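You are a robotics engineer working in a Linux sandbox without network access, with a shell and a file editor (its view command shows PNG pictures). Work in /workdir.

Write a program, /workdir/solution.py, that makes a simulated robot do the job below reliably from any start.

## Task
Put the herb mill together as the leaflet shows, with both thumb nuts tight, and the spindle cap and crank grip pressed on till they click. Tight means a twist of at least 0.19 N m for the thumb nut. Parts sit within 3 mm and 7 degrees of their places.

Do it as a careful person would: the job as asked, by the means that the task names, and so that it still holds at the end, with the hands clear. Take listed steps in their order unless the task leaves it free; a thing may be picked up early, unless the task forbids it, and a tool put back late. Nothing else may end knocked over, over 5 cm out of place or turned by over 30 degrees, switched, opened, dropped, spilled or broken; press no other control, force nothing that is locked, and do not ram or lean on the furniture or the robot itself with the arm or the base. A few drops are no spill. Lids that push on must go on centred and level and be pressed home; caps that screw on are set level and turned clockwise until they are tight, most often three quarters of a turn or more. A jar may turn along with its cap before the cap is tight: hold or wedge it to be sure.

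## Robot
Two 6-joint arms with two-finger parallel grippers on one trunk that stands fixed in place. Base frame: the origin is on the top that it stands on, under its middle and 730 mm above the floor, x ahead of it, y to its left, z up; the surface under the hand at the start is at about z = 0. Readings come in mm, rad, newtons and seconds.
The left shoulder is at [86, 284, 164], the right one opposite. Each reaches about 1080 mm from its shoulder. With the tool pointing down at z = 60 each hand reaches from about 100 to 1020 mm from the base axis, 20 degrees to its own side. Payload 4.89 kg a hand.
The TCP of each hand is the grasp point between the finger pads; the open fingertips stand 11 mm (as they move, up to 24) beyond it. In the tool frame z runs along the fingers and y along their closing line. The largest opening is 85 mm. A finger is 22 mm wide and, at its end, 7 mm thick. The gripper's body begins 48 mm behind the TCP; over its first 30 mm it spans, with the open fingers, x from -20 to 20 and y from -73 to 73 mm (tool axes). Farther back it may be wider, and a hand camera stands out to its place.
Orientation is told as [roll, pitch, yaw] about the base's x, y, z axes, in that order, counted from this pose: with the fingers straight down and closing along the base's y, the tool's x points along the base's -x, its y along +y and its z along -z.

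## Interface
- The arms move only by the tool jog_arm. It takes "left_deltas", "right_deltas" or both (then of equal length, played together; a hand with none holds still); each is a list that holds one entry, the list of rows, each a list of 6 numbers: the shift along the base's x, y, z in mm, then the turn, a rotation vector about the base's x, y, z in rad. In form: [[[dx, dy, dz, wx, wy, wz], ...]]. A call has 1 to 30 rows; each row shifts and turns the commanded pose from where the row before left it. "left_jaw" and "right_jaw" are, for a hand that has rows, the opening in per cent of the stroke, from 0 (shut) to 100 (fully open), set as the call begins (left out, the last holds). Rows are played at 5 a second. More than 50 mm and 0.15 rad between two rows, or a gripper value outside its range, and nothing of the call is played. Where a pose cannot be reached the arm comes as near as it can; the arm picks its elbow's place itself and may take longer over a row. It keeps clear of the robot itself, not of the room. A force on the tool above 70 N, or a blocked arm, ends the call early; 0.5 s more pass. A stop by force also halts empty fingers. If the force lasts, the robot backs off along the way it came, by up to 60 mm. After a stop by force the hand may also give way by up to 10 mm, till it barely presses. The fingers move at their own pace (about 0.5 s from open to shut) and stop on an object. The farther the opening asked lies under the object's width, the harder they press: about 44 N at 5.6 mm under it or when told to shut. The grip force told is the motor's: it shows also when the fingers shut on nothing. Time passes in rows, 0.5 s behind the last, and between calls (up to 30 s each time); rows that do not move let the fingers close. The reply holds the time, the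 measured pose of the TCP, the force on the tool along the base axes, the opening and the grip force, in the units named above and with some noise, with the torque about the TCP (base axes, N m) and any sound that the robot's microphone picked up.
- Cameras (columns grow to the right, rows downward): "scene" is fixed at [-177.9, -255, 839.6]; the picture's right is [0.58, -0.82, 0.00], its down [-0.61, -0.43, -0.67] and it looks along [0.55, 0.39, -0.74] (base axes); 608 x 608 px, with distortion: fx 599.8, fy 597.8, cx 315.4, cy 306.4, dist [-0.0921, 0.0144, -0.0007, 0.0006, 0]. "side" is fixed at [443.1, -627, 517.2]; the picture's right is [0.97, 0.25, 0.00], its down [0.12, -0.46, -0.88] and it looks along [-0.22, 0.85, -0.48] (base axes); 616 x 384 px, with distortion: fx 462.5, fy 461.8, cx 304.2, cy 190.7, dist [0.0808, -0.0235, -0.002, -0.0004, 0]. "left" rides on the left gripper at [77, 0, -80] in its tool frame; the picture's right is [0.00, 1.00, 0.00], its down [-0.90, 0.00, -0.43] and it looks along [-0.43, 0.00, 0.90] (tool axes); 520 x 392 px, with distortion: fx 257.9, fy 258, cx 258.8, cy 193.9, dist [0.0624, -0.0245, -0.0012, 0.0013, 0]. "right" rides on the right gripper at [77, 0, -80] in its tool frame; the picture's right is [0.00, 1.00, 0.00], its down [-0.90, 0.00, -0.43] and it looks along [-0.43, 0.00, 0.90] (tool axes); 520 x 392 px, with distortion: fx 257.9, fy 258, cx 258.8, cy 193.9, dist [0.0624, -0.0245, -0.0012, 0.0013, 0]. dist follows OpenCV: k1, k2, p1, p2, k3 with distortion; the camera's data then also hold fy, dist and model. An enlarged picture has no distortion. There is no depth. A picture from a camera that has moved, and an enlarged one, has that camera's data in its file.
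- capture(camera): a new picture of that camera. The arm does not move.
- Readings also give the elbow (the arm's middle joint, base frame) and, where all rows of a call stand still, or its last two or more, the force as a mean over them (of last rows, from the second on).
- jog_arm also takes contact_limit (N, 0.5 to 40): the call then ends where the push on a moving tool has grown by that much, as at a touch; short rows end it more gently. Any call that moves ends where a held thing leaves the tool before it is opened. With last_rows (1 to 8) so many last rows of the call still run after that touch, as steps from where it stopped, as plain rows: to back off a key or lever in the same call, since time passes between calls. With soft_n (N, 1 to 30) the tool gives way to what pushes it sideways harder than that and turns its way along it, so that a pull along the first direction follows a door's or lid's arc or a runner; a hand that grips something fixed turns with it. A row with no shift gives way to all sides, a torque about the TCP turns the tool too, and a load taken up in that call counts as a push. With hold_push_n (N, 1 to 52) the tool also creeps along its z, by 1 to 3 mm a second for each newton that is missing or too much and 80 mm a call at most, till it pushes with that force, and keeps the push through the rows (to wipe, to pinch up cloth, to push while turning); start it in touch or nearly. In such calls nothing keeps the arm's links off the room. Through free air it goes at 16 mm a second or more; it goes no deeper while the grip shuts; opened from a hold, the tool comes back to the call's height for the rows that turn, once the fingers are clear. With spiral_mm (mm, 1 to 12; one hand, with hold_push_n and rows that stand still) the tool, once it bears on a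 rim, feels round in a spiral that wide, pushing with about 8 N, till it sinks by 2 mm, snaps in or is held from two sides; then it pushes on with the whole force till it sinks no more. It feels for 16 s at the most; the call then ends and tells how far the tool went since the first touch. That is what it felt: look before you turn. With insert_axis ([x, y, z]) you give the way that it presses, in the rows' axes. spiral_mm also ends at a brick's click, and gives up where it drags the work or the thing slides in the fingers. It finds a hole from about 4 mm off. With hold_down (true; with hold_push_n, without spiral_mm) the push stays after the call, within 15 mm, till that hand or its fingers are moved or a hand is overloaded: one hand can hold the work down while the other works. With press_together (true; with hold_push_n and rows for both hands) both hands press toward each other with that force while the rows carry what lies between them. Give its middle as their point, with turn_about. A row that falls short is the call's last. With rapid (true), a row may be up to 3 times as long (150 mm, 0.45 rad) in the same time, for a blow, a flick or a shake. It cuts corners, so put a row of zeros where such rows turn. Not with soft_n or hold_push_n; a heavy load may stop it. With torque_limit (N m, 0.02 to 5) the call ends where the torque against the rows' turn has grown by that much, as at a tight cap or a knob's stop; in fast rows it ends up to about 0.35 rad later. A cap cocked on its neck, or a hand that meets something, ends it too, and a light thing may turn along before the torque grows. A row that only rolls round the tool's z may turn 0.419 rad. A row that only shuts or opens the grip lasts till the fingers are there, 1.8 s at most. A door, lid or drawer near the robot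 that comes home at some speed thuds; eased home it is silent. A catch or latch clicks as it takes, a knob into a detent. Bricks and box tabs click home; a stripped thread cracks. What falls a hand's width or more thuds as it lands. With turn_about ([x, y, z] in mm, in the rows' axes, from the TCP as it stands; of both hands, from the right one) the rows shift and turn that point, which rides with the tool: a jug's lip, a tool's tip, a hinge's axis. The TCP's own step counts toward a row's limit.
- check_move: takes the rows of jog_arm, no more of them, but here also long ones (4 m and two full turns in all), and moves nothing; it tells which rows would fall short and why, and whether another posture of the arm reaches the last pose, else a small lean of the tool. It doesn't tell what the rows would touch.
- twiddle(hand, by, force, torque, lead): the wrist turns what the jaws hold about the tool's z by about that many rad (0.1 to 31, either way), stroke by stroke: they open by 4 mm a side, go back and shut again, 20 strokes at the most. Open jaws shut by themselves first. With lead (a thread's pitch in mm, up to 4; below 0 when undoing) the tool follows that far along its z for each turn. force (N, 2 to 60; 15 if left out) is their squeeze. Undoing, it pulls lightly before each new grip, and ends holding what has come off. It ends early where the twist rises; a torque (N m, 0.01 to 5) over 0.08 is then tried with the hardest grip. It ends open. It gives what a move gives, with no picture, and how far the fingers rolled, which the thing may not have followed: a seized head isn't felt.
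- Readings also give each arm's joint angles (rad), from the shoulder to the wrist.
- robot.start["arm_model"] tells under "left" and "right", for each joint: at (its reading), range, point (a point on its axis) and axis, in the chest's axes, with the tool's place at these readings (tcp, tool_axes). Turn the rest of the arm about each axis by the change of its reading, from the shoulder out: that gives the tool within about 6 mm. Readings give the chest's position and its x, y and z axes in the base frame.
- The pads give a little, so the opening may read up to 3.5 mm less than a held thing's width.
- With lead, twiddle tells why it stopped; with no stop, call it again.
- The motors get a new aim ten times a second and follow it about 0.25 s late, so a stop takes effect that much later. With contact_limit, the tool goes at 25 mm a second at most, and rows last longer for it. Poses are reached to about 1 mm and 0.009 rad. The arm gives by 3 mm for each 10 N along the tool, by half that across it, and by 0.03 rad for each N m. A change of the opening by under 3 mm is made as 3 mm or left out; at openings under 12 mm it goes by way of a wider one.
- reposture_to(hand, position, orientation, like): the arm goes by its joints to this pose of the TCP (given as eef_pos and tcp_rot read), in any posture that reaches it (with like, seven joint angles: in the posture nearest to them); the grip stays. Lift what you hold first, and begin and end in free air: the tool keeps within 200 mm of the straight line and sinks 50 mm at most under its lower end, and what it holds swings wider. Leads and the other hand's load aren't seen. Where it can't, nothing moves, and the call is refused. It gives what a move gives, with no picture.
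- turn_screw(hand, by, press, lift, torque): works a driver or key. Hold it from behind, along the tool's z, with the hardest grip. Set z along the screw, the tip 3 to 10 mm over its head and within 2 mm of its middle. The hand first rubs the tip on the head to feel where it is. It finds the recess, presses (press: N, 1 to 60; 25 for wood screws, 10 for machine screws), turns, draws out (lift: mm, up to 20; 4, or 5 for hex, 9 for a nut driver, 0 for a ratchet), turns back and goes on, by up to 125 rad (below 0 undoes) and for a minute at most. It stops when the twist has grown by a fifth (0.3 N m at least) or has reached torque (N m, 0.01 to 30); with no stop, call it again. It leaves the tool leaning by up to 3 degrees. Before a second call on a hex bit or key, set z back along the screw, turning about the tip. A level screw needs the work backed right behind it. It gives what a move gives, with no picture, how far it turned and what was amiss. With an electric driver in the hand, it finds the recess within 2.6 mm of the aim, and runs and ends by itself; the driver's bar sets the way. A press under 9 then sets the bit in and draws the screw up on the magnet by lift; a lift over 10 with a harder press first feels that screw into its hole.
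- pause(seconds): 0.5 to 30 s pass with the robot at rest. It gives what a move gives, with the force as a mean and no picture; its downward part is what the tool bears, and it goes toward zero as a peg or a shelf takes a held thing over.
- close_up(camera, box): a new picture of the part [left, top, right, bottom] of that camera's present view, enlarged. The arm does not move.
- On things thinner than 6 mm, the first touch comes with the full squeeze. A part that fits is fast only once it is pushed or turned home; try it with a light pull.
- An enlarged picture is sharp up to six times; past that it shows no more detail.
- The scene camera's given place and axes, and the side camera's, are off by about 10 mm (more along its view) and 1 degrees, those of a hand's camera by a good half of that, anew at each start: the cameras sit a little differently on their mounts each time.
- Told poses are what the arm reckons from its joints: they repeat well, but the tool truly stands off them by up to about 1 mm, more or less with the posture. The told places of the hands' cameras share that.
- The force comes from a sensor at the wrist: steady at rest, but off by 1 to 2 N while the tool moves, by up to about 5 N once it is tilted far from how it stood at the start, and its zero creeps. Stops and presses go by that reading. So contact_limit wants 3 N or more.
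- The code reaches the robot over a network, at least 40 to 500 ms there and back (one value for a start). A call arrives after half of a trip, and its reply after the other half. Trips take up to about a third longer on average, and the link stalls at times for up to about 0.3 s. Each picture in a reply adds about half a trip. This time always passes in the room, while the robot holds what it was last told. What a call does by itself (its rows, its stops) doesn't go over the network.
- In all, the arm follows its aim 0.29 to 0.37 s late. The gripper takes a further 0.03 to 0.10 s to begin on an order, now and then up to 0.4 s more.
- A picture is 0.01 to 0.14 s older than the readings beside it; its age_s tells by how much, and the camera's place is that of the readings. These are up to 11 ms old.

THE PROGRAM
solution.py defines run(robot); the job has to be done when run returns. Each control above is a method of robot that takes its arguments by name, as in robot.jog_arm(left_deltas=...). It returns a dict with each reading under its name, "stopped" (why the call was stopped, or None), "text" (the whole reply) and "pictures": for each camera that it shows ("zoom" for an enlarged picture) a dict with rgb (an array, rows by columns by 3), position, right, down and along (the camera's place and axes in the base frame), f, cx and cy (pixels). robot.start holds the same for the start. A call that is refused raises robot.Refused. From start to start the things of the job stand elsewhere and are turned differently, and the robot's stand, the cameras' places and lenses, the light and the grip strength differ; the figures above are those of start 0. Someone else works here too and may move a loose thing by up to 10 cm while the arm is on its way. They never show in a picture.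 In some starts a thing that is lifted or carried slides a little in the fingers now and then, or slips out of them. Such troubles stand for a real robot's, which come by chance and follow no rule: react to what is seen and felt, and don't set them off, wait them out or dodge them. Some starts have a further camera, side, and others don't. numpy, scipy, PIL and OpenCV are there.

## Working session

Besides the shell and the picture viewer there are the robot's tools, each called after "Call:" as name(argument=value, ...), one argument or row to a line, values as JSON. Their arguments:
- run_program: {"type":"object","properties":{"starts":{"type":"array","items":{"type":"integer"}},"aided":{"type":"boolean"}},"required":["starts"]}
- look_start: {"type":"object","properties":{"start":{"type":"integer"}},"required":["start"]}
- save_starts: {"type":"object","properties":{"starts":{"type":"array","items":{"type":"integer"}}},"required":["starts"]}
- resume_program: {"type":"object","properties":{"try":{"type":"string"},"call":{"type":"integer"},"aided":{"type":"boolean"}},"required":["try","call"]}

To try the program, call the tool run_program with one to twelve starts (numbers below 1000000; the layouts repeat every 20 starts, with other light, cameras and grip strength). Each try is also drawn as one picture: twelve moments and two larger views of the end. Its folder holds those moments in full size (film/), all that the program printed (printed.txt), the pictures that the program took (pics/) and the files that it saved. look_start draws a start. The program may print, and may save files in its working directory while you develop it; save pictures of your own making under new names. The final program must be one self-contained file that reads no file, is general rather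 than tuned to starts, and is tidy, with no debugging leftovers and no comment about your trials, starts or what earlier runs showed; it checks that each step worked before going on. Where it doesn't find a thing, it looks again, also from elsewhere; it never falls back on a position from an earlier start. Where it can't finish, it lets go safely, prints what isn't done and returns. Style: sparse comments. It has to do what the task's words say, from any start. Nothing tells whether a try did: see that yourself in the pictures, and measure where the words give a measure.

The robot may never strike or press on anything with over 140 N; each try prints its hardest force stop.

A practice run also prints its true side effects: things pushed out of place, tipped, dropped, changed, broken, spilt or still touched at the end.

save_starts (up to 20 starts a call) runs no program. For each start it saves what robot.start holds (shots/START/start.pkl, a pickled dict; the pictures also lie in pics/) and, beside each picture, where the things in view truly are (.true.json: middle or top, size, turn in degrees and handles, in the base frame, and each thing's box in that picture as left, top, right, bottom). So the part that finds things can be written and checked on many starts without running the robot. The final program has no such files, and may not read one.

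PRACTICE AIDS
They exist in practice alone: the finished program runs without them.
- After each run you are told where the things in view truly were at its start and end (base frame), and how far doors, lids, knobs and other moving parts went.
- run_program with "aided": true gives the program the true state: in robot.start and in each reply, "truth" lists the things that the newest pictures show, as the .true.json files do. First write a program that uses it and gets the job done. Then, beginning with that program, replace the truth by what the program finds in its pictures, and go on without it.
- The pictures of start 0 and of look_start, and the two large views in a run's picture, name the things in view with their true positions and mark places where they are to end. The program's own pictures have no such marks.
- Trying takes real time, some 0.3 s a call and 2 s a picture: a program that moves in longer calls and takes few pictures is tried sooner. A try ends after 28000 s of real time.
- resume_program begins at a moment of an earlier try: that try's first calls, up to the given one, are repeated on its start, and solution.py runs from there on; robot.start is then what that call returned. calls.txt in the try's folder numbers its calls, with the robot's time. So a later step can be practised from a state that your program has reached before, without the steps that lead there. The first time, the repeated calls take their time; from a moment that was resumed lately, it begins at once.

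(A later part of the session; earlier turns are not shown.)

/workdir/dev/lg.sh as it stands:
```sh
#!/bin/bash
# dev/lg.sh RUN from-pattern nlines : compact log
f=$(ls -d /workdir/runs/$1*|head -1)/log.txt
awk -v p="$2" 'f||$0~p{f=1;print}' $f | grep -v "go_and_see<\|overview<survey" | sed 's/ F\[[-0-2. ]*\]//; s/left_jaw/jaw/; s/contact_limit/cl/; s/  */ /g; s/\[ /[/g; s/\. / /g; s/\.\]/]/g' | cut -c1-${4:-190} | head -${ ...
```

```bash
cd /workdir; dev/lg.sh 019 "== slip_on ring" 150 230 | grep -v "settle<\|follow<travel<overview\|take<lift\|follow<travel<go_and" | head -100
```

```text
== slip_on ring
 fit71 inspect<see ring q0.96 d[0.3 -0.6 0.1 0 0 0 ] at [289.9 -70.4 -0.2] yaw -0.0
#218 t283 rise<lift<fetch l [289.8 -70.3 76.1] [-0 0 -45] w49.6 g29 
 TRUTH ring [290.0, -70.0, 54.0] yaw 83.0 tilt 0 z [39.0, 69.0]
 fit73 check_hold<lift ring q0.92 d[-0.1 0.3 -0 0 0 0 ] at [289.6 -70.4 39.4] yaw -0.1
 fit74 check_hold<lift ring q0.92 d[-0.1 0.3 9.9 0 0 0 ] at [289.6 -70.4 39.3] yaw -0.1
#221 t285 follow<travel<approach l [304.3 -18.2 129.1] [-0 -0 -46] w0.0 g22 stopped in row 4 (left hand): the held thing left the tool; the commanded pose is now the measured one
 TRUTH ring [290.0, -76.0, 15.0] yaw 78.0 tilt 0 z [0.0, 30.0]
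!! slip_on: the ring slipped out of the fingers
#222 t286 rise<back_off<fit l [304.3 -18.3 129 ] [-0 -0 -46] w0.0 g22 
== slip_on ring
#225 t290 overview<find<fetch l [304.3 -54.6 195.1] [0 25 -90] w85.1 g0 
 candidates ring 0.94@289,-76 0.40@297,-34 0.24@372,-164 0.14@159,-7
 fit76 inspect<see ring q0.97 d[0 -0.8 1 0 0 0 ] at [289 -77 -0.3] yaw 0.0
#242 t305 rise<lift<fetch l [289.2 -77 76.1] [-0 0 -90] w49.2 g29 F[0 -0 -3] 
 TRUTH ring [290.0, -76.0, 55.0] yaw 79.0 tilt 0 z [40.0, 70.0]
 fit78 check_hold<lift ring q0.97 d[0.1 0.1 0 0 -0 -0 ] at [288.7 -77.1 39.7] yaw -0.0
 fit79 check_hold<lift ring q0.97 d[0.1 0.1 10 0 -0 -0 ] at [288.7 -77.1 39.7] yaw -0.0
#245 t310 follow<travel<approach l [356.4 176.7 197.5] [-0 0 -94] w49.2 g29 
 TRUTH ring [357.0, 177.0, 177.0] yaw 75.0 tilt 0 z [161.0, 192.0]
 fit80 check_hold<approach ring q0.90 d[0 0 0 0 0 0] at [355.9 176.2 161.5] yaw -4.0
 fit81 check_hold<approach ring q0.90 d[-0 -0 10 0 0 0] at [355.9 176.2 161.5] yaw -4.0
 fit82 approach<slip_on housing q0.90 d[0.6 -0.1 -0 0 0 -0.1] at [356.1 176.6 -1.3] yaw -94.4
#249 t318 lower<slip_on<fit l [356.4 176.3 111.6] [-0 0 -94] w49.2 g29 cl=4 
 TRUTH ring [357.0, 177.0, 90.0] yaw 74.0 tilt 0 z [75.0, 105.0]
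#250 t319 lower<slip_on<fit l [356.5 176.5 108.3] [-0 0 -94] w49.2 g29 cl=4 
 TRUTH ring [357.0, 177.0, 87.0] yaw 74.0 tilt 0 z [72.0, 102.0]
#251 t320 set_opening<let_go<slip_on l [356.5 176.5 108.3] [-0 0 -94] w61.4 g0 jaw=72 
 TRUTH ring [356.0, 178.0, 75.0] yaw 75.0 tilt 0 z [60.0, 90.0]
#252 t322 rise<slip_on<fit l [356.2 176.8 138.1] [-0 0 -94] w61.4 g0 
== is_seated ring
 fit83 measure_mill<is_seated housing q0.82 d[-0.4 -0.2 0 0 0 -0 ] at [356 177.6 -1.2] yaw -94.4
 fit84 measure_mill<is_seated spindle q0.74 d[0.1 0.2 0 0.4 -0 -10.1] at [356.2 177.4 46.8] yaw -105.2
 fit85 is_seated<fit ring q0.97 d[-0.1 -0.5 1.3 -0.1 0.1 0 ] at [355.5 177.7 60.1] yaw -94.4
 fit86 is_seated<fit ring q0.97 d[-0.1 -0.5 -27.7 -0.1 0.1 -0 ] at [355.5 177.8 60.1] yaw -94.4
 -> True
== slip_on hopper
 fit87 inspect<see hopper q0.92 d[-0.5 0.3 -0.6 0 0 -0.1] at [407.7 -2.1 -0.1] yaw 92.3
#275 t344 rise<lift<fetch l [407.6 -1.6 79.1] [0 0 -148] w59.9 g28 
 TRUTH hopper [409.0, -2.0, 61.0] yaw -88.0 tilt 0 z [40.0, 82.0]
 fit89 check_hold<lift hopper q0.88 d[0.2 -0.4 -0.1 0 0 -0 ] at [407 -2.1 39.9] yaw 92.2
 fit90 check_hold<lift hopper q0.88 d[0.2 -0.4 9.9 0 0 -0 ] at [407 -2.1 39.8] yaw 92.2
#278 t349 follow<travel<approach l [355.4 177 200.4] [0 0 -154] w59.9 g29 
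 TRUTH hopper [356.0, 177.0, 183.0] yaw -94.0 tilt 0 z [162.0, 204.0]
 fit91 check_hold<approach hopper q0.87 d[-0 -0 -0 0 0 -0] at [354.8 176.9 161.2] yaw 85.4
 fit92 check_hold<approach hopper q0.87 d[-0 -0 10 0 0 -0] at [354.8 176.9 161.2] yaw 85.4
 fit93 approach<slip_on housing q0.78 d[0.1 -0.6 0 0 0 0 ] at [355.4 177.5 -1.2] yaw -94.4
#284 t359 lower<slip_on<fit l [355.8 177.7 128.7] [0 0 -154] w59.9 g28 cl=4 stopped in row 27 (left hand): TOUCH
 TRUTH hopper [357.0, 178.0, 111.0] yaw -94.0 tilt 0 z [90.0, 132.0]
#285 t360 set_opening<let_go<slip_on l [355.8 177.7 128.6] [0 0 -154] w72.2 g0 jaw=84.6 
#286 t362 rise<slip_on<fit l [356.2 177.6 158.7] [0 0 -154] w72.2 g0 
== is_seated hopper
 fit94 measure_mill<is_seated housing q0.79 d[0.1 0 -0.3 0 0 -0 ] at [356 177.5 -1.5] yaw -94.4
 fit95 measure_mill<is_seated spindle q0.91 d[-0 -0 -0 0.1 0.1 10.9] at [356 177.5 46.5] yaw -94.3
 fit96 is_seated<fit hopper q0.82 d[0.1 -0.2 1.3 0.1 0.1 -0.2] at [355.8 177.3 89.9] yaw -94.6
 fit97 is_seated<fit hopper q0.83 d[0.2 -0.2 -27.7 0.1 0 -0.2] at [355.8 177.3 89.9] yaw -94.7
 -> True
== screw_on nut
 fit98 inspect<see nut q0.75 d[-0.6 -0.6 0 0 0 0 ] at [203 -3.1 0.5] yaw 0.0
#309 t383 rise<lift<fetch l [203.4 -3.1 68.1] [-0 0 -150] w24.8 g29 
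 TRUTH nut [204.0, -3.0, 51.0] yaw -52.0 tilt 0 z [40.0, 62.0]
 fit100 check_hold<lift nut q0.83 d[0.9 0.6 0.2 0 0 0 ] at [202.9 -3 40.3] yaw -0.1
 fit101 check_hold<lift nut q0.78 d[0.6 0.4 9.7 0 0 0 ] at [202.7 -3.2 39.8] yaw -0.1
#312 t387 follow<travel<approach l [350.9 115.5 135.8] [-0 0 -124] w24.8 g29 
 TRUTH nut [352.0, 116.0, 119.0] yaw -26.0 tilt 0 z [108.0, 130.0]
 fit102 check_hold<approach nut q0.78 d[0.1 0.1 0.2 0 -0 -0 ] at [350.5 115.7 108.6] yaw 25.8
 fit103 check_hold<approach nut q0.77 d[0.2 0.2 10.3 0 -0 -0 ] at [350.5 115.7 108.7] yaw 25.8
 fit104 approach<screw_on housing q0.74 d[0.2 -0.3 0 0 0 0.1] at [355.7 177.2 -1.5] yaw -94.3
#315 t389 lower<screw_on<fit l [350.6 115.5 127.3] [-0 0 -124] w24.4 g29 cl=4 stopped in row 5 (left hand): TOUCH
 TRUTH nut [352.0, 116.0, 111.0] yaw -25.0 tilt 0 z [100.0, 122.0]
#316 t390 set_opening<let_go<screw_on l [350.8 115.4 128.6] [-0 0 -124] w36.3 g0 jaw=42.8 
#320 t444 screw_on<fit<run l [350.4 115.8 134.7] [0 -1 -121] w37.7 g0 by=12.5 force=15 torque=0.28 lead=1 fingers rolled: 12.497 | strokes: 5
 TRUTH nut [351.0, 116.0, 109.0] yaw -16.0 tilt 0 z [98.0, 120.0]
#324 t498 screw_on<fit<run l [351.1 115.3 132 ] [-1 1 -117] w37.7 g0 by=12.5 force=15 torque=0.28 lead=1 fingers rolled: 12.497 | strokes: 5
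 TRUTH nut [352.0, 116.0, 107.0] yaw -12.0 tilt 0 z [96.0, 118.0]
#328 t549 screw_on<fit<run l [350.5 115.5 129.6] [-1 -0 -114] w37.7 g0 by=12.5 force=15 torque=0.28 lead=1 fingers rolled: 12.497 | strokes: 5
 TRUTH hopper [355.0, 178.0, 111.0] yaw -95.0 tilt 0 z [90.0, 132.0]
 TRUTH nut [351.0, 116.0, 105.0] yaw -9.0 tilt 0 z [94.0, 116.0]
#332 t566 screw_on<fit<run l [350.4 115.9 129.2] [0 0 -96] w36.3 g0 by=12.5 force=15 torque=0.28 lead=1 fingers rolled: 0.506 | strokes: 2 | stopped: the twist at the wrist rose to the torque asked for
 TRUTH nut [351.0, 115.0, 105.0] yaw -48.0 tilt 0 z [94.0, 116.0]
#336 t583 screw_on<fit<run l [350.3 115.9 129.2] [-0 -0 -129] w36.6 g0 by=12.5 force=15 torque=0.28 lead=1 fingers rolled: 0.471 | strokes: 2 | stopped: the twist at the wrist rose to the torque asked for
#337 t585 rise<screw_on<fit l [350.2 116 168.8] [0 -0 -129] w36.6 g0 
== is_seated nut
 fit105 measure_mill<is_seated housing q0.76 d[0.5 -0.8 0.2 0 0 -0.5] at [355.2 177 -1.3] yaw -95.0
 fit106 measure_mill<is_seated spindle q0.85 d[-0 -0 0 0 0.1 0.5] at [355.1 177.1 46.7] yaw -94.3
 fit107 is_seated<fit nut q0.74 d[-0.2 0.1 3.1 0.2 -0 0 ] at [349.9 115.5 95.3] yaw -95.0
 fit108 is_seated<fit nut q0.74 d[-0.3 0.1 -25.9 0.3 -0 0 ] at [349.9 115.5 95.4] yaw -95.0
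 -> False
== screw_on nut
#349 t594 follow<travel<screw_on l [349.7 115.6 153.5] [0 0 -125] w37.4 g0 jaw=43.5 
#351 t628 screw_on<fit<run l [349.6 115.3 132.1] [0 0 -34] w37.7 g0 by=12.5 force=15 torque=0.28 lead=1 fingers rolled: 1.222 | strokes: 4 | stopped: the twist at the wrist rose to the torque asked for
 TRUTH drawer [337.0, 179.0, 29.0] yaw -95.0 tilt 0 z [10.0, 48.0]
 TRUTH spindle [355.0, 178.0, 103.0] yaw -95.0 tilt 0 z [48.0, 157.0]
 TRUTH cone [355.0, 177.0, 88.0] yaw 151.0 tilt 0 z [78.0, 98.0]
```

```bash
cd /workdir; dev/lg.sh 019 "#351 " 150 300 | grep -v "settle<\|follow<travel<overview\|take<lift\|follow<travel<go_and" | sed -n '5,62p'
```

```text
#355 t705 screw_on<fit<run l [348.6 115.5 130.3] [-0 -0 110] w37.7 g0 by=12.5 force=15 torque=0.28 lead=1 fingers rolled: 6.772 | strokes: 10 | stopped: the twist at the wrist rose to the torque asked for
 TRUTH nut [349.0, 116.0, 105.0] yaw -52.0 tilt 0 z [94.0, 116.0]
#356 t707 rise<screw_on<fit l [349.1 115.3 169.9] [-0 -0 110] w37.7 g0 
== is_seated nut
 fit109 measure_mill<is_seated housing q0.79 d[0.5 -0.9 -0.1 0 0 -0.3] at [354.2 176.6 -1.5] yaw -95.3
 fit110 measure_mill<is_seated spindle q0.87 d[-0 0 -0 0.1 -0.4 -1 ] at [354.2 176.6 46.5] yaw -95.6
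 fit111 is_seated<fit nut q0.84 d[-0.8 -0.3 2.5 0 0.1 -0 ] at [348.2 115.7 94.6] yaw -95.3
 fit112 is_seated<fit nut q0.83 d[-0.8 -0.4 -26.5 -0.1 0.1 0 ] at [348.2 115.7 94.6] yaw -95.3
 -> True
== screw_on nut
 fit113 inspect<see nut q0.80 d[-0.7 0.4 0 0 0 0 ] at [461.8 187.3 0.5] yaw 0.0
#376 t725 rise<lift<fetch l [461.7 186.8 67.7] [0 -0 135] w24.8 g29 
 TRUTH nut [463.0, 186.0, 51.0] yaw 20.0 tilt 1 z [40.0, 62.0]
 fit115 check_hold<lift nut q0.72 d[1 -1 0.2 0 0 0 ] at [461.8 186 40.6] yaw 0.0
 fit116 check_hold<lift nut q0.63 d[0.1 -0.2 8.8 0 0 0 ] at [460.9 186.8 39.1] yaw 0.0
#379 t728 follow<travel<approach l [359.2 239.4 135.9] [0 -0 130] w24.8 g29 
 TRUTH nut [360.0, 239.0, 119.0] yaw 15.0 tilt 0 z [108.0, 130.0]
 fit117 check_hold<approach nut q0.74 d[0.1 -0.1 0.2 0 0 0 ] at [359.6 238.7 108.6] yaw -5.1
 fit118 check_hold<approach nut q0.73 d[0.2 -0.1 10.3 0 0 0 ] at [359.7 238.7 108.7] yaw -5.1
 fit119 approach<screw_on housing q0.85 d[-1.6 -0.9 0 0 0 -0.3] at [353.5 178.2 -1.5] yaw -95.6
#382 t731 lower<screw_on<fit l [359.1 239.8 127.7] [0 -0 130] w24.8 g29 cl=4 stopped in row 5 (left hand): TOUCH
 TRUTH spring [354.0, 177.0, 72.0] yaw -160.0 tilt 0 z [66.0, 78.0]
 TRUTH ring [354.0, 178.0, 75.0] yaw 74.0 tilt 0 z [60.0, 90.0]
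 TRUTH nut [360.0, 239.0, 111.0] yaw 16.0 tilt 0 z [100.0, 122.0]
#383 t735 lower<screw_on<fit l [359.2 239.7 127.4] [0 -0 129] w24.8 g29 hold_push_n=6 spiral_mm=3 the left tool went since the first touch: [0.1, -0.1, -0.3] | stopped in row 2 (left hand): it sank and bears again, or is held from two sides; the commanded pose is now the measured one
#384 t736 rise<lower<screw_on l [359.3 239.5 137.3] [0 -0 129] w24.4 g29 
 TRUTH nut [360.0, 239.0, 121.0] yaw 19.0 tilt 1 z [110.0, 132.0]
 fit120 check_hold<lower nut q0.78 d[-0.3 0.2 0.2 0 0 0 ] at [359.5 238.9 110.3] yaw -5.7
 fit121 check_hold<lower nut q0.74 d[0 0 10.5 0 0 0 ] at [359.8 238.7 110.7] yaw -5.7
 TRUTH nut [330.0, 207.0, 158.0] yaw 20.0 tilt 19 z [142.0, 174.0]
 fit122 measure_mill<lower housing q0.85 d[-0.4 -1.1 -0.1 0 0 0.5] at [353.2 177.1 -1.6] yaw -94.8
 fit123 measure_mill<lower spindle q0.80 d[-0 0 0 0.2 -0.4 -0.2] at [353.2 177.1 46.4] yaw -95.2
!! screw_on: the nut did not go on
#391 t741 rise<back_off<fit l [325.3 211.1 173.8] [-0 20 129] w24.4 g29 
== screw_on nut
#393 t744 follow<travel<approach l [357.2 239.5 136 ] [0 -0 130] w24.4 g29 
 TRUTH nut [358.0, 239.0, 119.0] yaw 20.0 tilt 1 z [108.0, 130.0]
 fit124 check_hold<approach nut q0.76 d[0.1 -0.1 0.2 -0 -0 -0 ] at [357.3 238.9 109.1] yaw -4.8
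 fit125 check_hold<approach nut q0.76 d[0.1 -0.1 10.2 -0 -0 -0 ] at [357.3 238.9 109.2] yaw -4.8
 fit126 approach<screw_on housing q0.85 d[-1.7 -1.1 0 0 0 -0.2] at [352.3 178.8 -1.6] yaw -94.9
#399 t749 lower<screw_on<fit l [357.9 240 127.5] [0 -0 130] w24.4 g29 cl=4 stopped in row 5 (left hand): TOUCH
 TRUTH housing [341.0, 179.0, 52.0] yaw -95.0 tilt 0 z [0.0, 104.0]
 TRUTH hopper [353.0, 179.0, 111.0] yaw -94.0 tilt 0 z [90.0, 132.0]
 TRUTH nut [359.0, 240.0, 111.0] yaw 21.0 tilt 0 z [100.0, 122.0]
#400 t753 lower<screw_on<fit l [357.8 240 127.4] [0 -0 130] w24.4 g29 hold_push_n=6 spiral_mm=3 the left tool went since the first touch: [-0.2, 0.1, -0.1] | stopped in row 2 (left hand): it sank and bears again, or is held from two sides; the commanded pose is now the measured one
#401 t754 rise<lower<screw_on l [357.9 240.2 137.5] [0 0 130] w24.4 g28 
 TRUTH drawer [335.0, 179.0, 29.0] yaw -94.0 tilt 0 z [10.0, 48.0]
 TRUTH spindle [353.0, 178.0, 103.0] yaw -94.0 tilt 0 z [48.0, 157.0]
 TRUTH spring [352.0, 178.0, 72.0] yaw -159.0 tilt 0 z [66.0, 78.0]
 TRUTH cone [353.0, 179.0, 88.0] yaw 152.0 tilt 0 z [78.0, 98.0]
 TRUTH nut [359.0, 240.0, 121.0] yaw 22.0 tilt 1 z [110.0, 132.0]
 fit127 check_hold<lower nut q0.78 d[0 -0.1 -0.2 0 0 -0 ] at [358.5 239.2 110.3] yaw -5.4
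 fit128 check_hold<lower nut q0.78 d[-0 0 9.7 0 0 -0 ] at [358.4 239.2 110.2] yaw -5.4
 TRUTH nut [329.0, 207.0, 158.0] yaw 23.0 tilt 20 z [142.0, 174.0]
 fit129 measure_mill<lower housing q0.88 d[-1 -1 -0 0 0 0.5] at [352.3 178.1 -1.6] yaw -94.2
 fit130 measure_mill<lower spindle q0.78 d[-0 0 -0 0.2 -0 0.5] at [352.3 178.1 46.4] yaw -94.2
!! screw_on: the nut did not go on
#408 t759 rise<back_off<fit l [324.2 211.5 173.4] [0 20 130] w24.4 g29 
```

```bash
cd /workdir; ls; wc -l src/*
```

```text
__pycache__
dev
pics
runs
shots
solution.py
src
start0
v
   80 src/a_geom.py
  236 src/b_shapes.py
  163 src/c_vision.py
  132 src/d_room.py
  275 src/e_hand.py
   98 src/f_survey.py
  238 src/g_bench.py
  382 src/h_job.py
 1604 total
```

```bash
cd /workdir; cat src/a_geom.py src/b_shapes.py
```

```text
"""Assembles the herb mill. Lengths are in mm; poses are 4 x 4 matrices in the base frame."""
from contextlib import contextmanager, suppress
from functools import cached_property, partial
from itertools import islice, product
from typing import NamedTuple

import cv2
import numpy as np
from scipy.spatial.transform import Rotation

# ---------------------------------------------------------------- geometry

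EX, EY, EZ = np.eye(3)
DOWN = np.diag([-1.0, 1.0, -1.0])
CORNERS = np.array([(x, y, z) for x in (-1, 1) for y in (-1, 1) for z in (-1, 1)], float)


def rot(vector):
    return Rotation.from_rotvec(vector).as_matrix()


def rotvec(matrix):
    return Rotation.from_matrix(matrix[:3, :3]).as_rotvec()


def frame(position=(0, 0, 0), matrix=np.eye(3)):
    pose = np.eye(4)
    pose[:3, :3], pose[:3, 3] = matrix, position
    return pose


def shift(x=0.0, y=0.0, z=0.0):
    return frame((x, y, z))


def turn(degrees, axis=EZ):
    return frame(matrix=rot(np.radians(degrees) * axis))


def flat(x, y, yaw=0.0, z=0.0):
    return shift(x, y, z) @ turn(yaw)


def raised(pose, height):
    return shift(z=height) @ pose


def inv(pose):
    return frame(-pose[:3, :3].T @ pose[:3, 3], pose[:3, :3].T)


def apply(pose, points):
    return np.asarray(points, float) @ pose[:3, :3].T + pose[:3, 3]


def yaw_of(pose):
    return np.degrees(np.arctan2(pose[1, 0] - pose[0, 1], pose[0, 0] + pose[1, 1]))


def tilt_of(pose):
    return np.degrees(np.arccos(np.clip(pose[2, 2], -1, 1)))


def wrap(angle, period=360.0):
    return (angle + period / 2) % period - period / 2


def norm(vectors):
    return np.linalg.norm(vectors, axis=-1)


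def unit(vectors):
    return vectors / np.maximum(norm(vectors), 1e-9)[..., None]


def spokes(count):
    angles = np.arange(count) * 2 * np.pi / count
    return np.c_[np.cos(angles), np.sin(angles), np.zeros(count)]


# ---------------------------------------------------------------- what things look like


class Shape:
    """A thing's visible edges, and the convex solids that hide edges and that the arms avoid."""

    def __init__(self, spacing=2.0):
        self.spacing = spacing
        self.points, self.tangents = np.zeros((0, 3)), np.zeros((0, 3))
        self.solids, self.cones, self.blocks, self.rims = [], [], [], []

    def add(self, points, tangents):
        self.points = np.r_[self.points, points]
        self.tangents = np.r_[self.tangents, np.broadcast_to(tangents, points.shape)]
        return self

    def line(self, start, end, least=3):
        start, end = np.array(start, float), np.array(end, float)
        count = max(least, int(norm(end - start) / self.spacing))
        share = 0.04 + 0.92 * (np.arange(count)[:, None] + 0.5) / count
        return self.add(start + share * (end - start), unit(end - start))

    def polygon(self, corners, z):
        for start, end in zip(corners, corners[1:] + corners[:1]):
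            self.line((*start, z), (*end, z))
        return self

    def rectangle(self, half_x, y0, y1, z):
        return self.polygon([(-half_x, y0), (half_x, y0), (half_x, y1), (-half_x, y1)], z)

    def circle(self, radius, z, x=0.0):
        self.rims.append((radius, z, x))
        out = spokes(max(17, int(2 * np.pi * radius / self.spacing)))
        return self.add(out * radius + (x, 0, z), np.cross(EZ, out))

    def fluted(self, radius, z, flutes, depth, phase):
        self.rims.append((radius, z, 0.0))
        out = spokes(7 * flutes)
        wave = flutes * (np.arctan2(out[:, 1:2], out[:, :1]) - np.radians(phase))
        along = np.cross(EZ, out) - out * flutes * depth * np.sin(wave)
        return self.add(out * radius * (1 + depth * np.cos(wave)) + (0, 0, z), unit(along))

    def box(self, xs, ys, zs):
        low, high = np.sort(np.array([xs, ys, zs], float)).T
        self.solids.append((np.r_[np.eye(3), -np.eye(3)], np.r_[high, -low]))
        self.blocks.append([*(low + high) / 2, *(high - low) / 2, 0.0])
        return self

    def lathe(self, profile, x=0.0):
        """A turned body from (radius, height) pairs; its outline depends on the point of view."""
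        out = spokes(20)
        for (r0, z0), (r1, z1) in zip(profile, profile[1:]):
            normals = unit(out - (r1 - r0) / (z1 - z0) * EZ)
            offsets = np.sum(normals * (out * r0 * 0.988 + (x, 0, z0)), 1)
            self.solids.append((np.r_[normals, [EZ, -EZ]], np.r_[offsets, z1 + 0.2, 0.2 - z0]))
            self.cones.append((x, r0, z0, r1, z1))
            self.blocks.append([x, 0, (z0 + z1) / 2, 0, 0, (z1 - z0) / 2, max(r0, r1)])
        return self

    def hides(self, points, eye):
        hidden = np.zeros(len(points), bool)
        for normals, offsets in self.solids:
            rate = (eye - points) @ normals.T
            cut = (offsets - 0.35 - points @ normals.T) / np.where(rate == 0, 1e-12, rate)
            enter = np.where(rate < 0, cut, 0).max(1).clip(0)
            hidden |= enter < np.where(rate >= 0, cut, 1).min(1).clip(None, 1)
        return hidden

    def outline(self, eye):
        """Points and directions of the edges that can be seen from the eye."""
        edges = Shape(self.spacing).add(self.points, self.tangents)
        for x, r0, z0, r1, z1 in self.cones:
            dx, dy, dz = eye - (x, 0, z0)
            cosine = (r0 + (r1 - r0) / (z1 - z0) * dz) / max(np.hypot(dx, dy), 1e-6)
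            if abs(cosine) < 0.85:
                for angle in np.arctan2(dy, dx) + np.array([-1, 1]) * np.arccos(cosine):
                    out = np.array([np.cos(angle), np.sin(angle), 0])
                    edges.line(out * r0 + (x, 0, z0), out * r1 + (x, 0, z1), 1)
        seen = ~self.hides(edges.points, eye)
        return edges.points[seen], edges.tangents[seen]

    @cached_property
    def height(self):
        return max(block[2] + block[5] for block in self.blocks)

    @cached_property
    def balls(self):
        """Spheres (x, y, z, radius) that roughly fill the shape."""
        balls = []
        for *centre, hx, hy, hz, radius in self.blocks:
            half = np.array([hx + radius, hy + radius, hz])
            size = np.clip(half.min(), 3.0, 9.0)
            reach = np.maximum(half - size, 0)
            axes = [np.linspace(-r, r, int(np.ceil(r / 9)) + 1) for r in reach]
            grid = np.stack(np.meshgrid(*axes), -1).reshape(-1, 3)
            if radius:
                grid[:, :2] *= np.minimum(1, reach[0] / np.maximum(norm(grid[:, :2]), 1e-9))[:, None]
            balls.append(np.c_[grid + centre, np.full(len(grid), size)])
        return np.concatenate(balls)


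STUD_X, STUD_TOP, PIN_X, PIN_TOP = 62.0, 104.0, 70.2, 19.0
BUSH_TOP, FRONT_Y, FLOOR_Z = 66.2, -44.8, 10.0
SPINDLE_LENGTH, SPINDLE_SHOULDER, SPINDLE_IN_STAND = 109.0, 88.2, 4.0
PAD_LENGTH = 37.6
LEAFLET_LEAN, LEAFLET_HALF, LEAFLET_TOP = np.radians(59.0), 211.0, 266.0


def fingertip(opening):
    """How far the fingertips stand beyond the TCP."""
    return np.sqrt(57.0 ** 2 - (opening / 2 - 6) ** 2) - 32.8


def pads_shape(opening):
    shape, tip = Shape(1.6), fingertip(opening)
    root = tip - PAD_LENGTH
    for side in (-1, 1):
        face, inner, outer = side * (opening / 2 + np.array([0, 1.57, 6.62]))
        shape.line((-11.02, face, root), (-11.02, face, tip - 4.8)).line((-6.2, face, tip), (6.2, face, tip), 10)
        shape.line((11.02, inner, root), (11.02, inner, tip - 4.8))
        shape.line((11.02, outer, root), (11.02, outer, tip - 4.8))
        shape.line((11.02, inner, root), (11.02, outer, root), 7).line((11.02, face, root), (-11.02, face, root), 6)
        shape.line((9.42, face, tip - 1.23), (9.42, outer, tip - 1.23), 7)
    return shape


def fingers_shape(opening):
    shape, tip = Shape(), fingertip(opening)
    for side in (-1, 1):
        face = side * (opening / 2 - 0.3)
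        shape.box((-11.8, 11.8), (face, face + side * 8), (tip - PAD_LENGTH, tip + 0.3))
        shape.box((-9, 9), (face, face + side * 16), (tip - PAD_LENGTH, tip - 3))
        shape.box((-19, 19), (face + side, face + side * 45), (-90, tip - PAD_LENGTH - 1))
    return shape


def housing_shape():
    shape = Shape(4.0).rectangle(75, -47, 47, 66).rectangle(80, -80, 55, 0).rectangle(79.8, -79.8, 54.8, 7.7)
    shape.box((-80, 80), (-80, 55), (0, FLOOR_Z)).box((-70, 70), (-44.7, 44.7), (0, 52))
    shape.box((-75, 75), (-47, 47), (52, 66))
    shape.spacing = 2.0
    shape.circle(25.65, 66).circle(9.03, BUSH_TOP).circle(5.5, BUSH_TOP)
    for x in (-STUD_X, STUD_X):
        shape.circle(7.5, 90.1, x).lathe([(7.5, 66), (7.5, 90.1)], x).lathe([(3, 90.1), (3, STUD_TOP)], x)
    return shape


def drawer_shape():
    shape = Shape(3.0).rectangle(27.7, 0.6, 79, 31).rectangle(24.2, 3.9, 75.7, 31)
    shape.spacing = 2.0
    shape.rectangle(29.8, -7.4, 0, 38).rectangle(29.8, -7.4, 0, 0)
    for x in (-8, 8):
        shape.line((x, -25, 19), (x, -13.5, 19))
    shape.box((-27.7, 27.7), (0, 79), (0, 31)).box((-29.8, 29.8), (-7.4, 0), (0, 38))
    return shape.box((-6, 6), (-26, -7.4), (13, 25))


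def spindle_shape():
    shape = Shape(3.0).lathe([(4, 0), (4, SPINDLE_SHOULDER)]).circle(4, SPINDLE_SHOULDER).circle(4, 0.5)
    shape.spacing = 0.5
    shape.rectangle(2.25, -2.25, 2.25, SPINDLE_LENGTH).rectangle(2.8, -2.8, 2.8, SPINDLE_LENGTH - 0.5)
    return shape.box((-2.8, 2.8), (-2.8, 2.8), (SPINDLE_SHOULDER, SPINDLE_LENGTH - 0.5))


def stand_shape():
    shape = Shape(2.5).rectangle(27.3, -27.3, 27.3, 30).rectangle(27.4, -27.4, 27.4, 0).circle(4.8, 30)
    return shape.box((-27.4, 27.4), (-27.4, 27.4), (0, 30))


def hopper_shape():
    corners = [(74, -13), (74, 13), (60.2, 26.9), (-60.2, 26.9)]
    corners += [(-x, -y) for x, y in corners]
    shape = Shape(4.0).polygon(corners, 3.5).polygon(corners, 0)
    shape.box((-60, 60), (-26.9, 26.9), (0, 3.5)).box((-74, 74), (-13, 13), (0, 3.5))
    shape.spacing = 2.0
    shape.lathe([(21, 3.5), (30, 26), (30, 42)])
    for radius in (30, 26.95, 10.05, 4.65):
        shape.circle(radius, 42)
    for side in (-1, 1):
        shape.circle(4.1, 3.5, side * STUD_X)
        shape.line((side * 10, 4, 42), (side * 26, 4, 42)).line((side * 10, -4, 42), (side * 26, -4, 42))
    return shape


def crank_shape():
    bar = [(10, -6.8), (79, -6.8), (79, 6.8), (10, 6.8)]
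    shape = Shape(2.5).polygon(bar, 4.8).polygon(bar, 0).box((9, 79), (-6.8, 6.8), (0, 4.8))
    shape.spacing = 1.5
    shape.circle(10.75, 11.9).circle(10.75, 0).lathe([(10.75, 0), (10.75, 11.9)]).rectangle(3.3, -3.3, 3.3, 11.9)
    return shape.lathe([(3, 4.8), (3, PIN_TOP - 1)], PIN_X).circle(2.05, PIN_TOP, PIN_X)


def cone_shape():
    shape = Shape(1.5).lathe([(15.2, 0), (15.2, 8), (8.4, 20)])
    for radius, z in ((15.46, 0), (15.46, 8), (8.63, 20), (4.26, 20)):
        shape.fluted(radius, z, 12, 0.038, -0.66 * z)
    return shape


def leaflet_shape():
    """The card's border and ruled lines; its origin is the middle of its lower edge."""
    shape, up = Shape(7.0), np.array([np.cos(LEAFLET_LEAN), 0, np.sin(LEAFLET_LEAN)])
    for height in (0, 93, 178, 263, 300):
        shape.line(height * up - 205 * EY, height * up + 205 * EY)
    for y in (-210, -100.5, 0, 100.5, 210):
        shape.line(y * EY, y * EY + 263 * up)
    return shape


def turned(profile, rims, spacing=1.5):
    shape = Shape(spacing).lathe(profile)
    for radius, z in rims:
        shape.circle(radius, z)
    return shape


SHAPES = {
    "housing": housing_shape(),
    "drawer": drawer_shape(),
    "stand": stand_shape(),
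    "packet": Shape(2.5).rectangle(21, -35, 35, 20).rectangle(21, -35, 35, 0).box((-21, 21), (-35, 35), (0, 20)),
    "mill": Shape().box((-80, 80), (-80, 55), (0, 66)).box((-85, 85), (-30, 30), (66, 173)),
    "way": Shape().box((-46, 46), (-165, -45), (0, 60)),
    "mount": Shape().lathe([(52, 0), (52, 45), (38, 46), (38, 92)]).box((-115, 72), (-28, 28), (90, 114)),
    "spindle": spindle_shape(),
    "spring": turned([(7.4, 1), (7.4, 11)], [(7.4, 10.5), (5.4, 10.5), (7.4, 1)], 1.0),
    "cone": cone_shape(),
    "ring": turned([(25, 0), (25, 30)], [(25, 30), (19.45, 30), (25, 0)], 2.0),
    "hopper": hopper_shape(),
    "nut": turned([(9, 0), (9, 7.5), (12.3, 7.9), (12.3, 22)], [(12.3, 22), (3.45, 22), (12.3, 7.9)], 1.2),
    "crank": crank_shape(),
    "cap": turned([(10, 0), (10, 12), (7, 15)], [(10, 0), (10, 12), (7, 15)], 1.2),
    "grip": turned([(9, 0), (13, 16), (13, 25), (11, 29), (6, 31)], [(9, 0), (13, 16), (13, 25), (11, 29)]),
}
```

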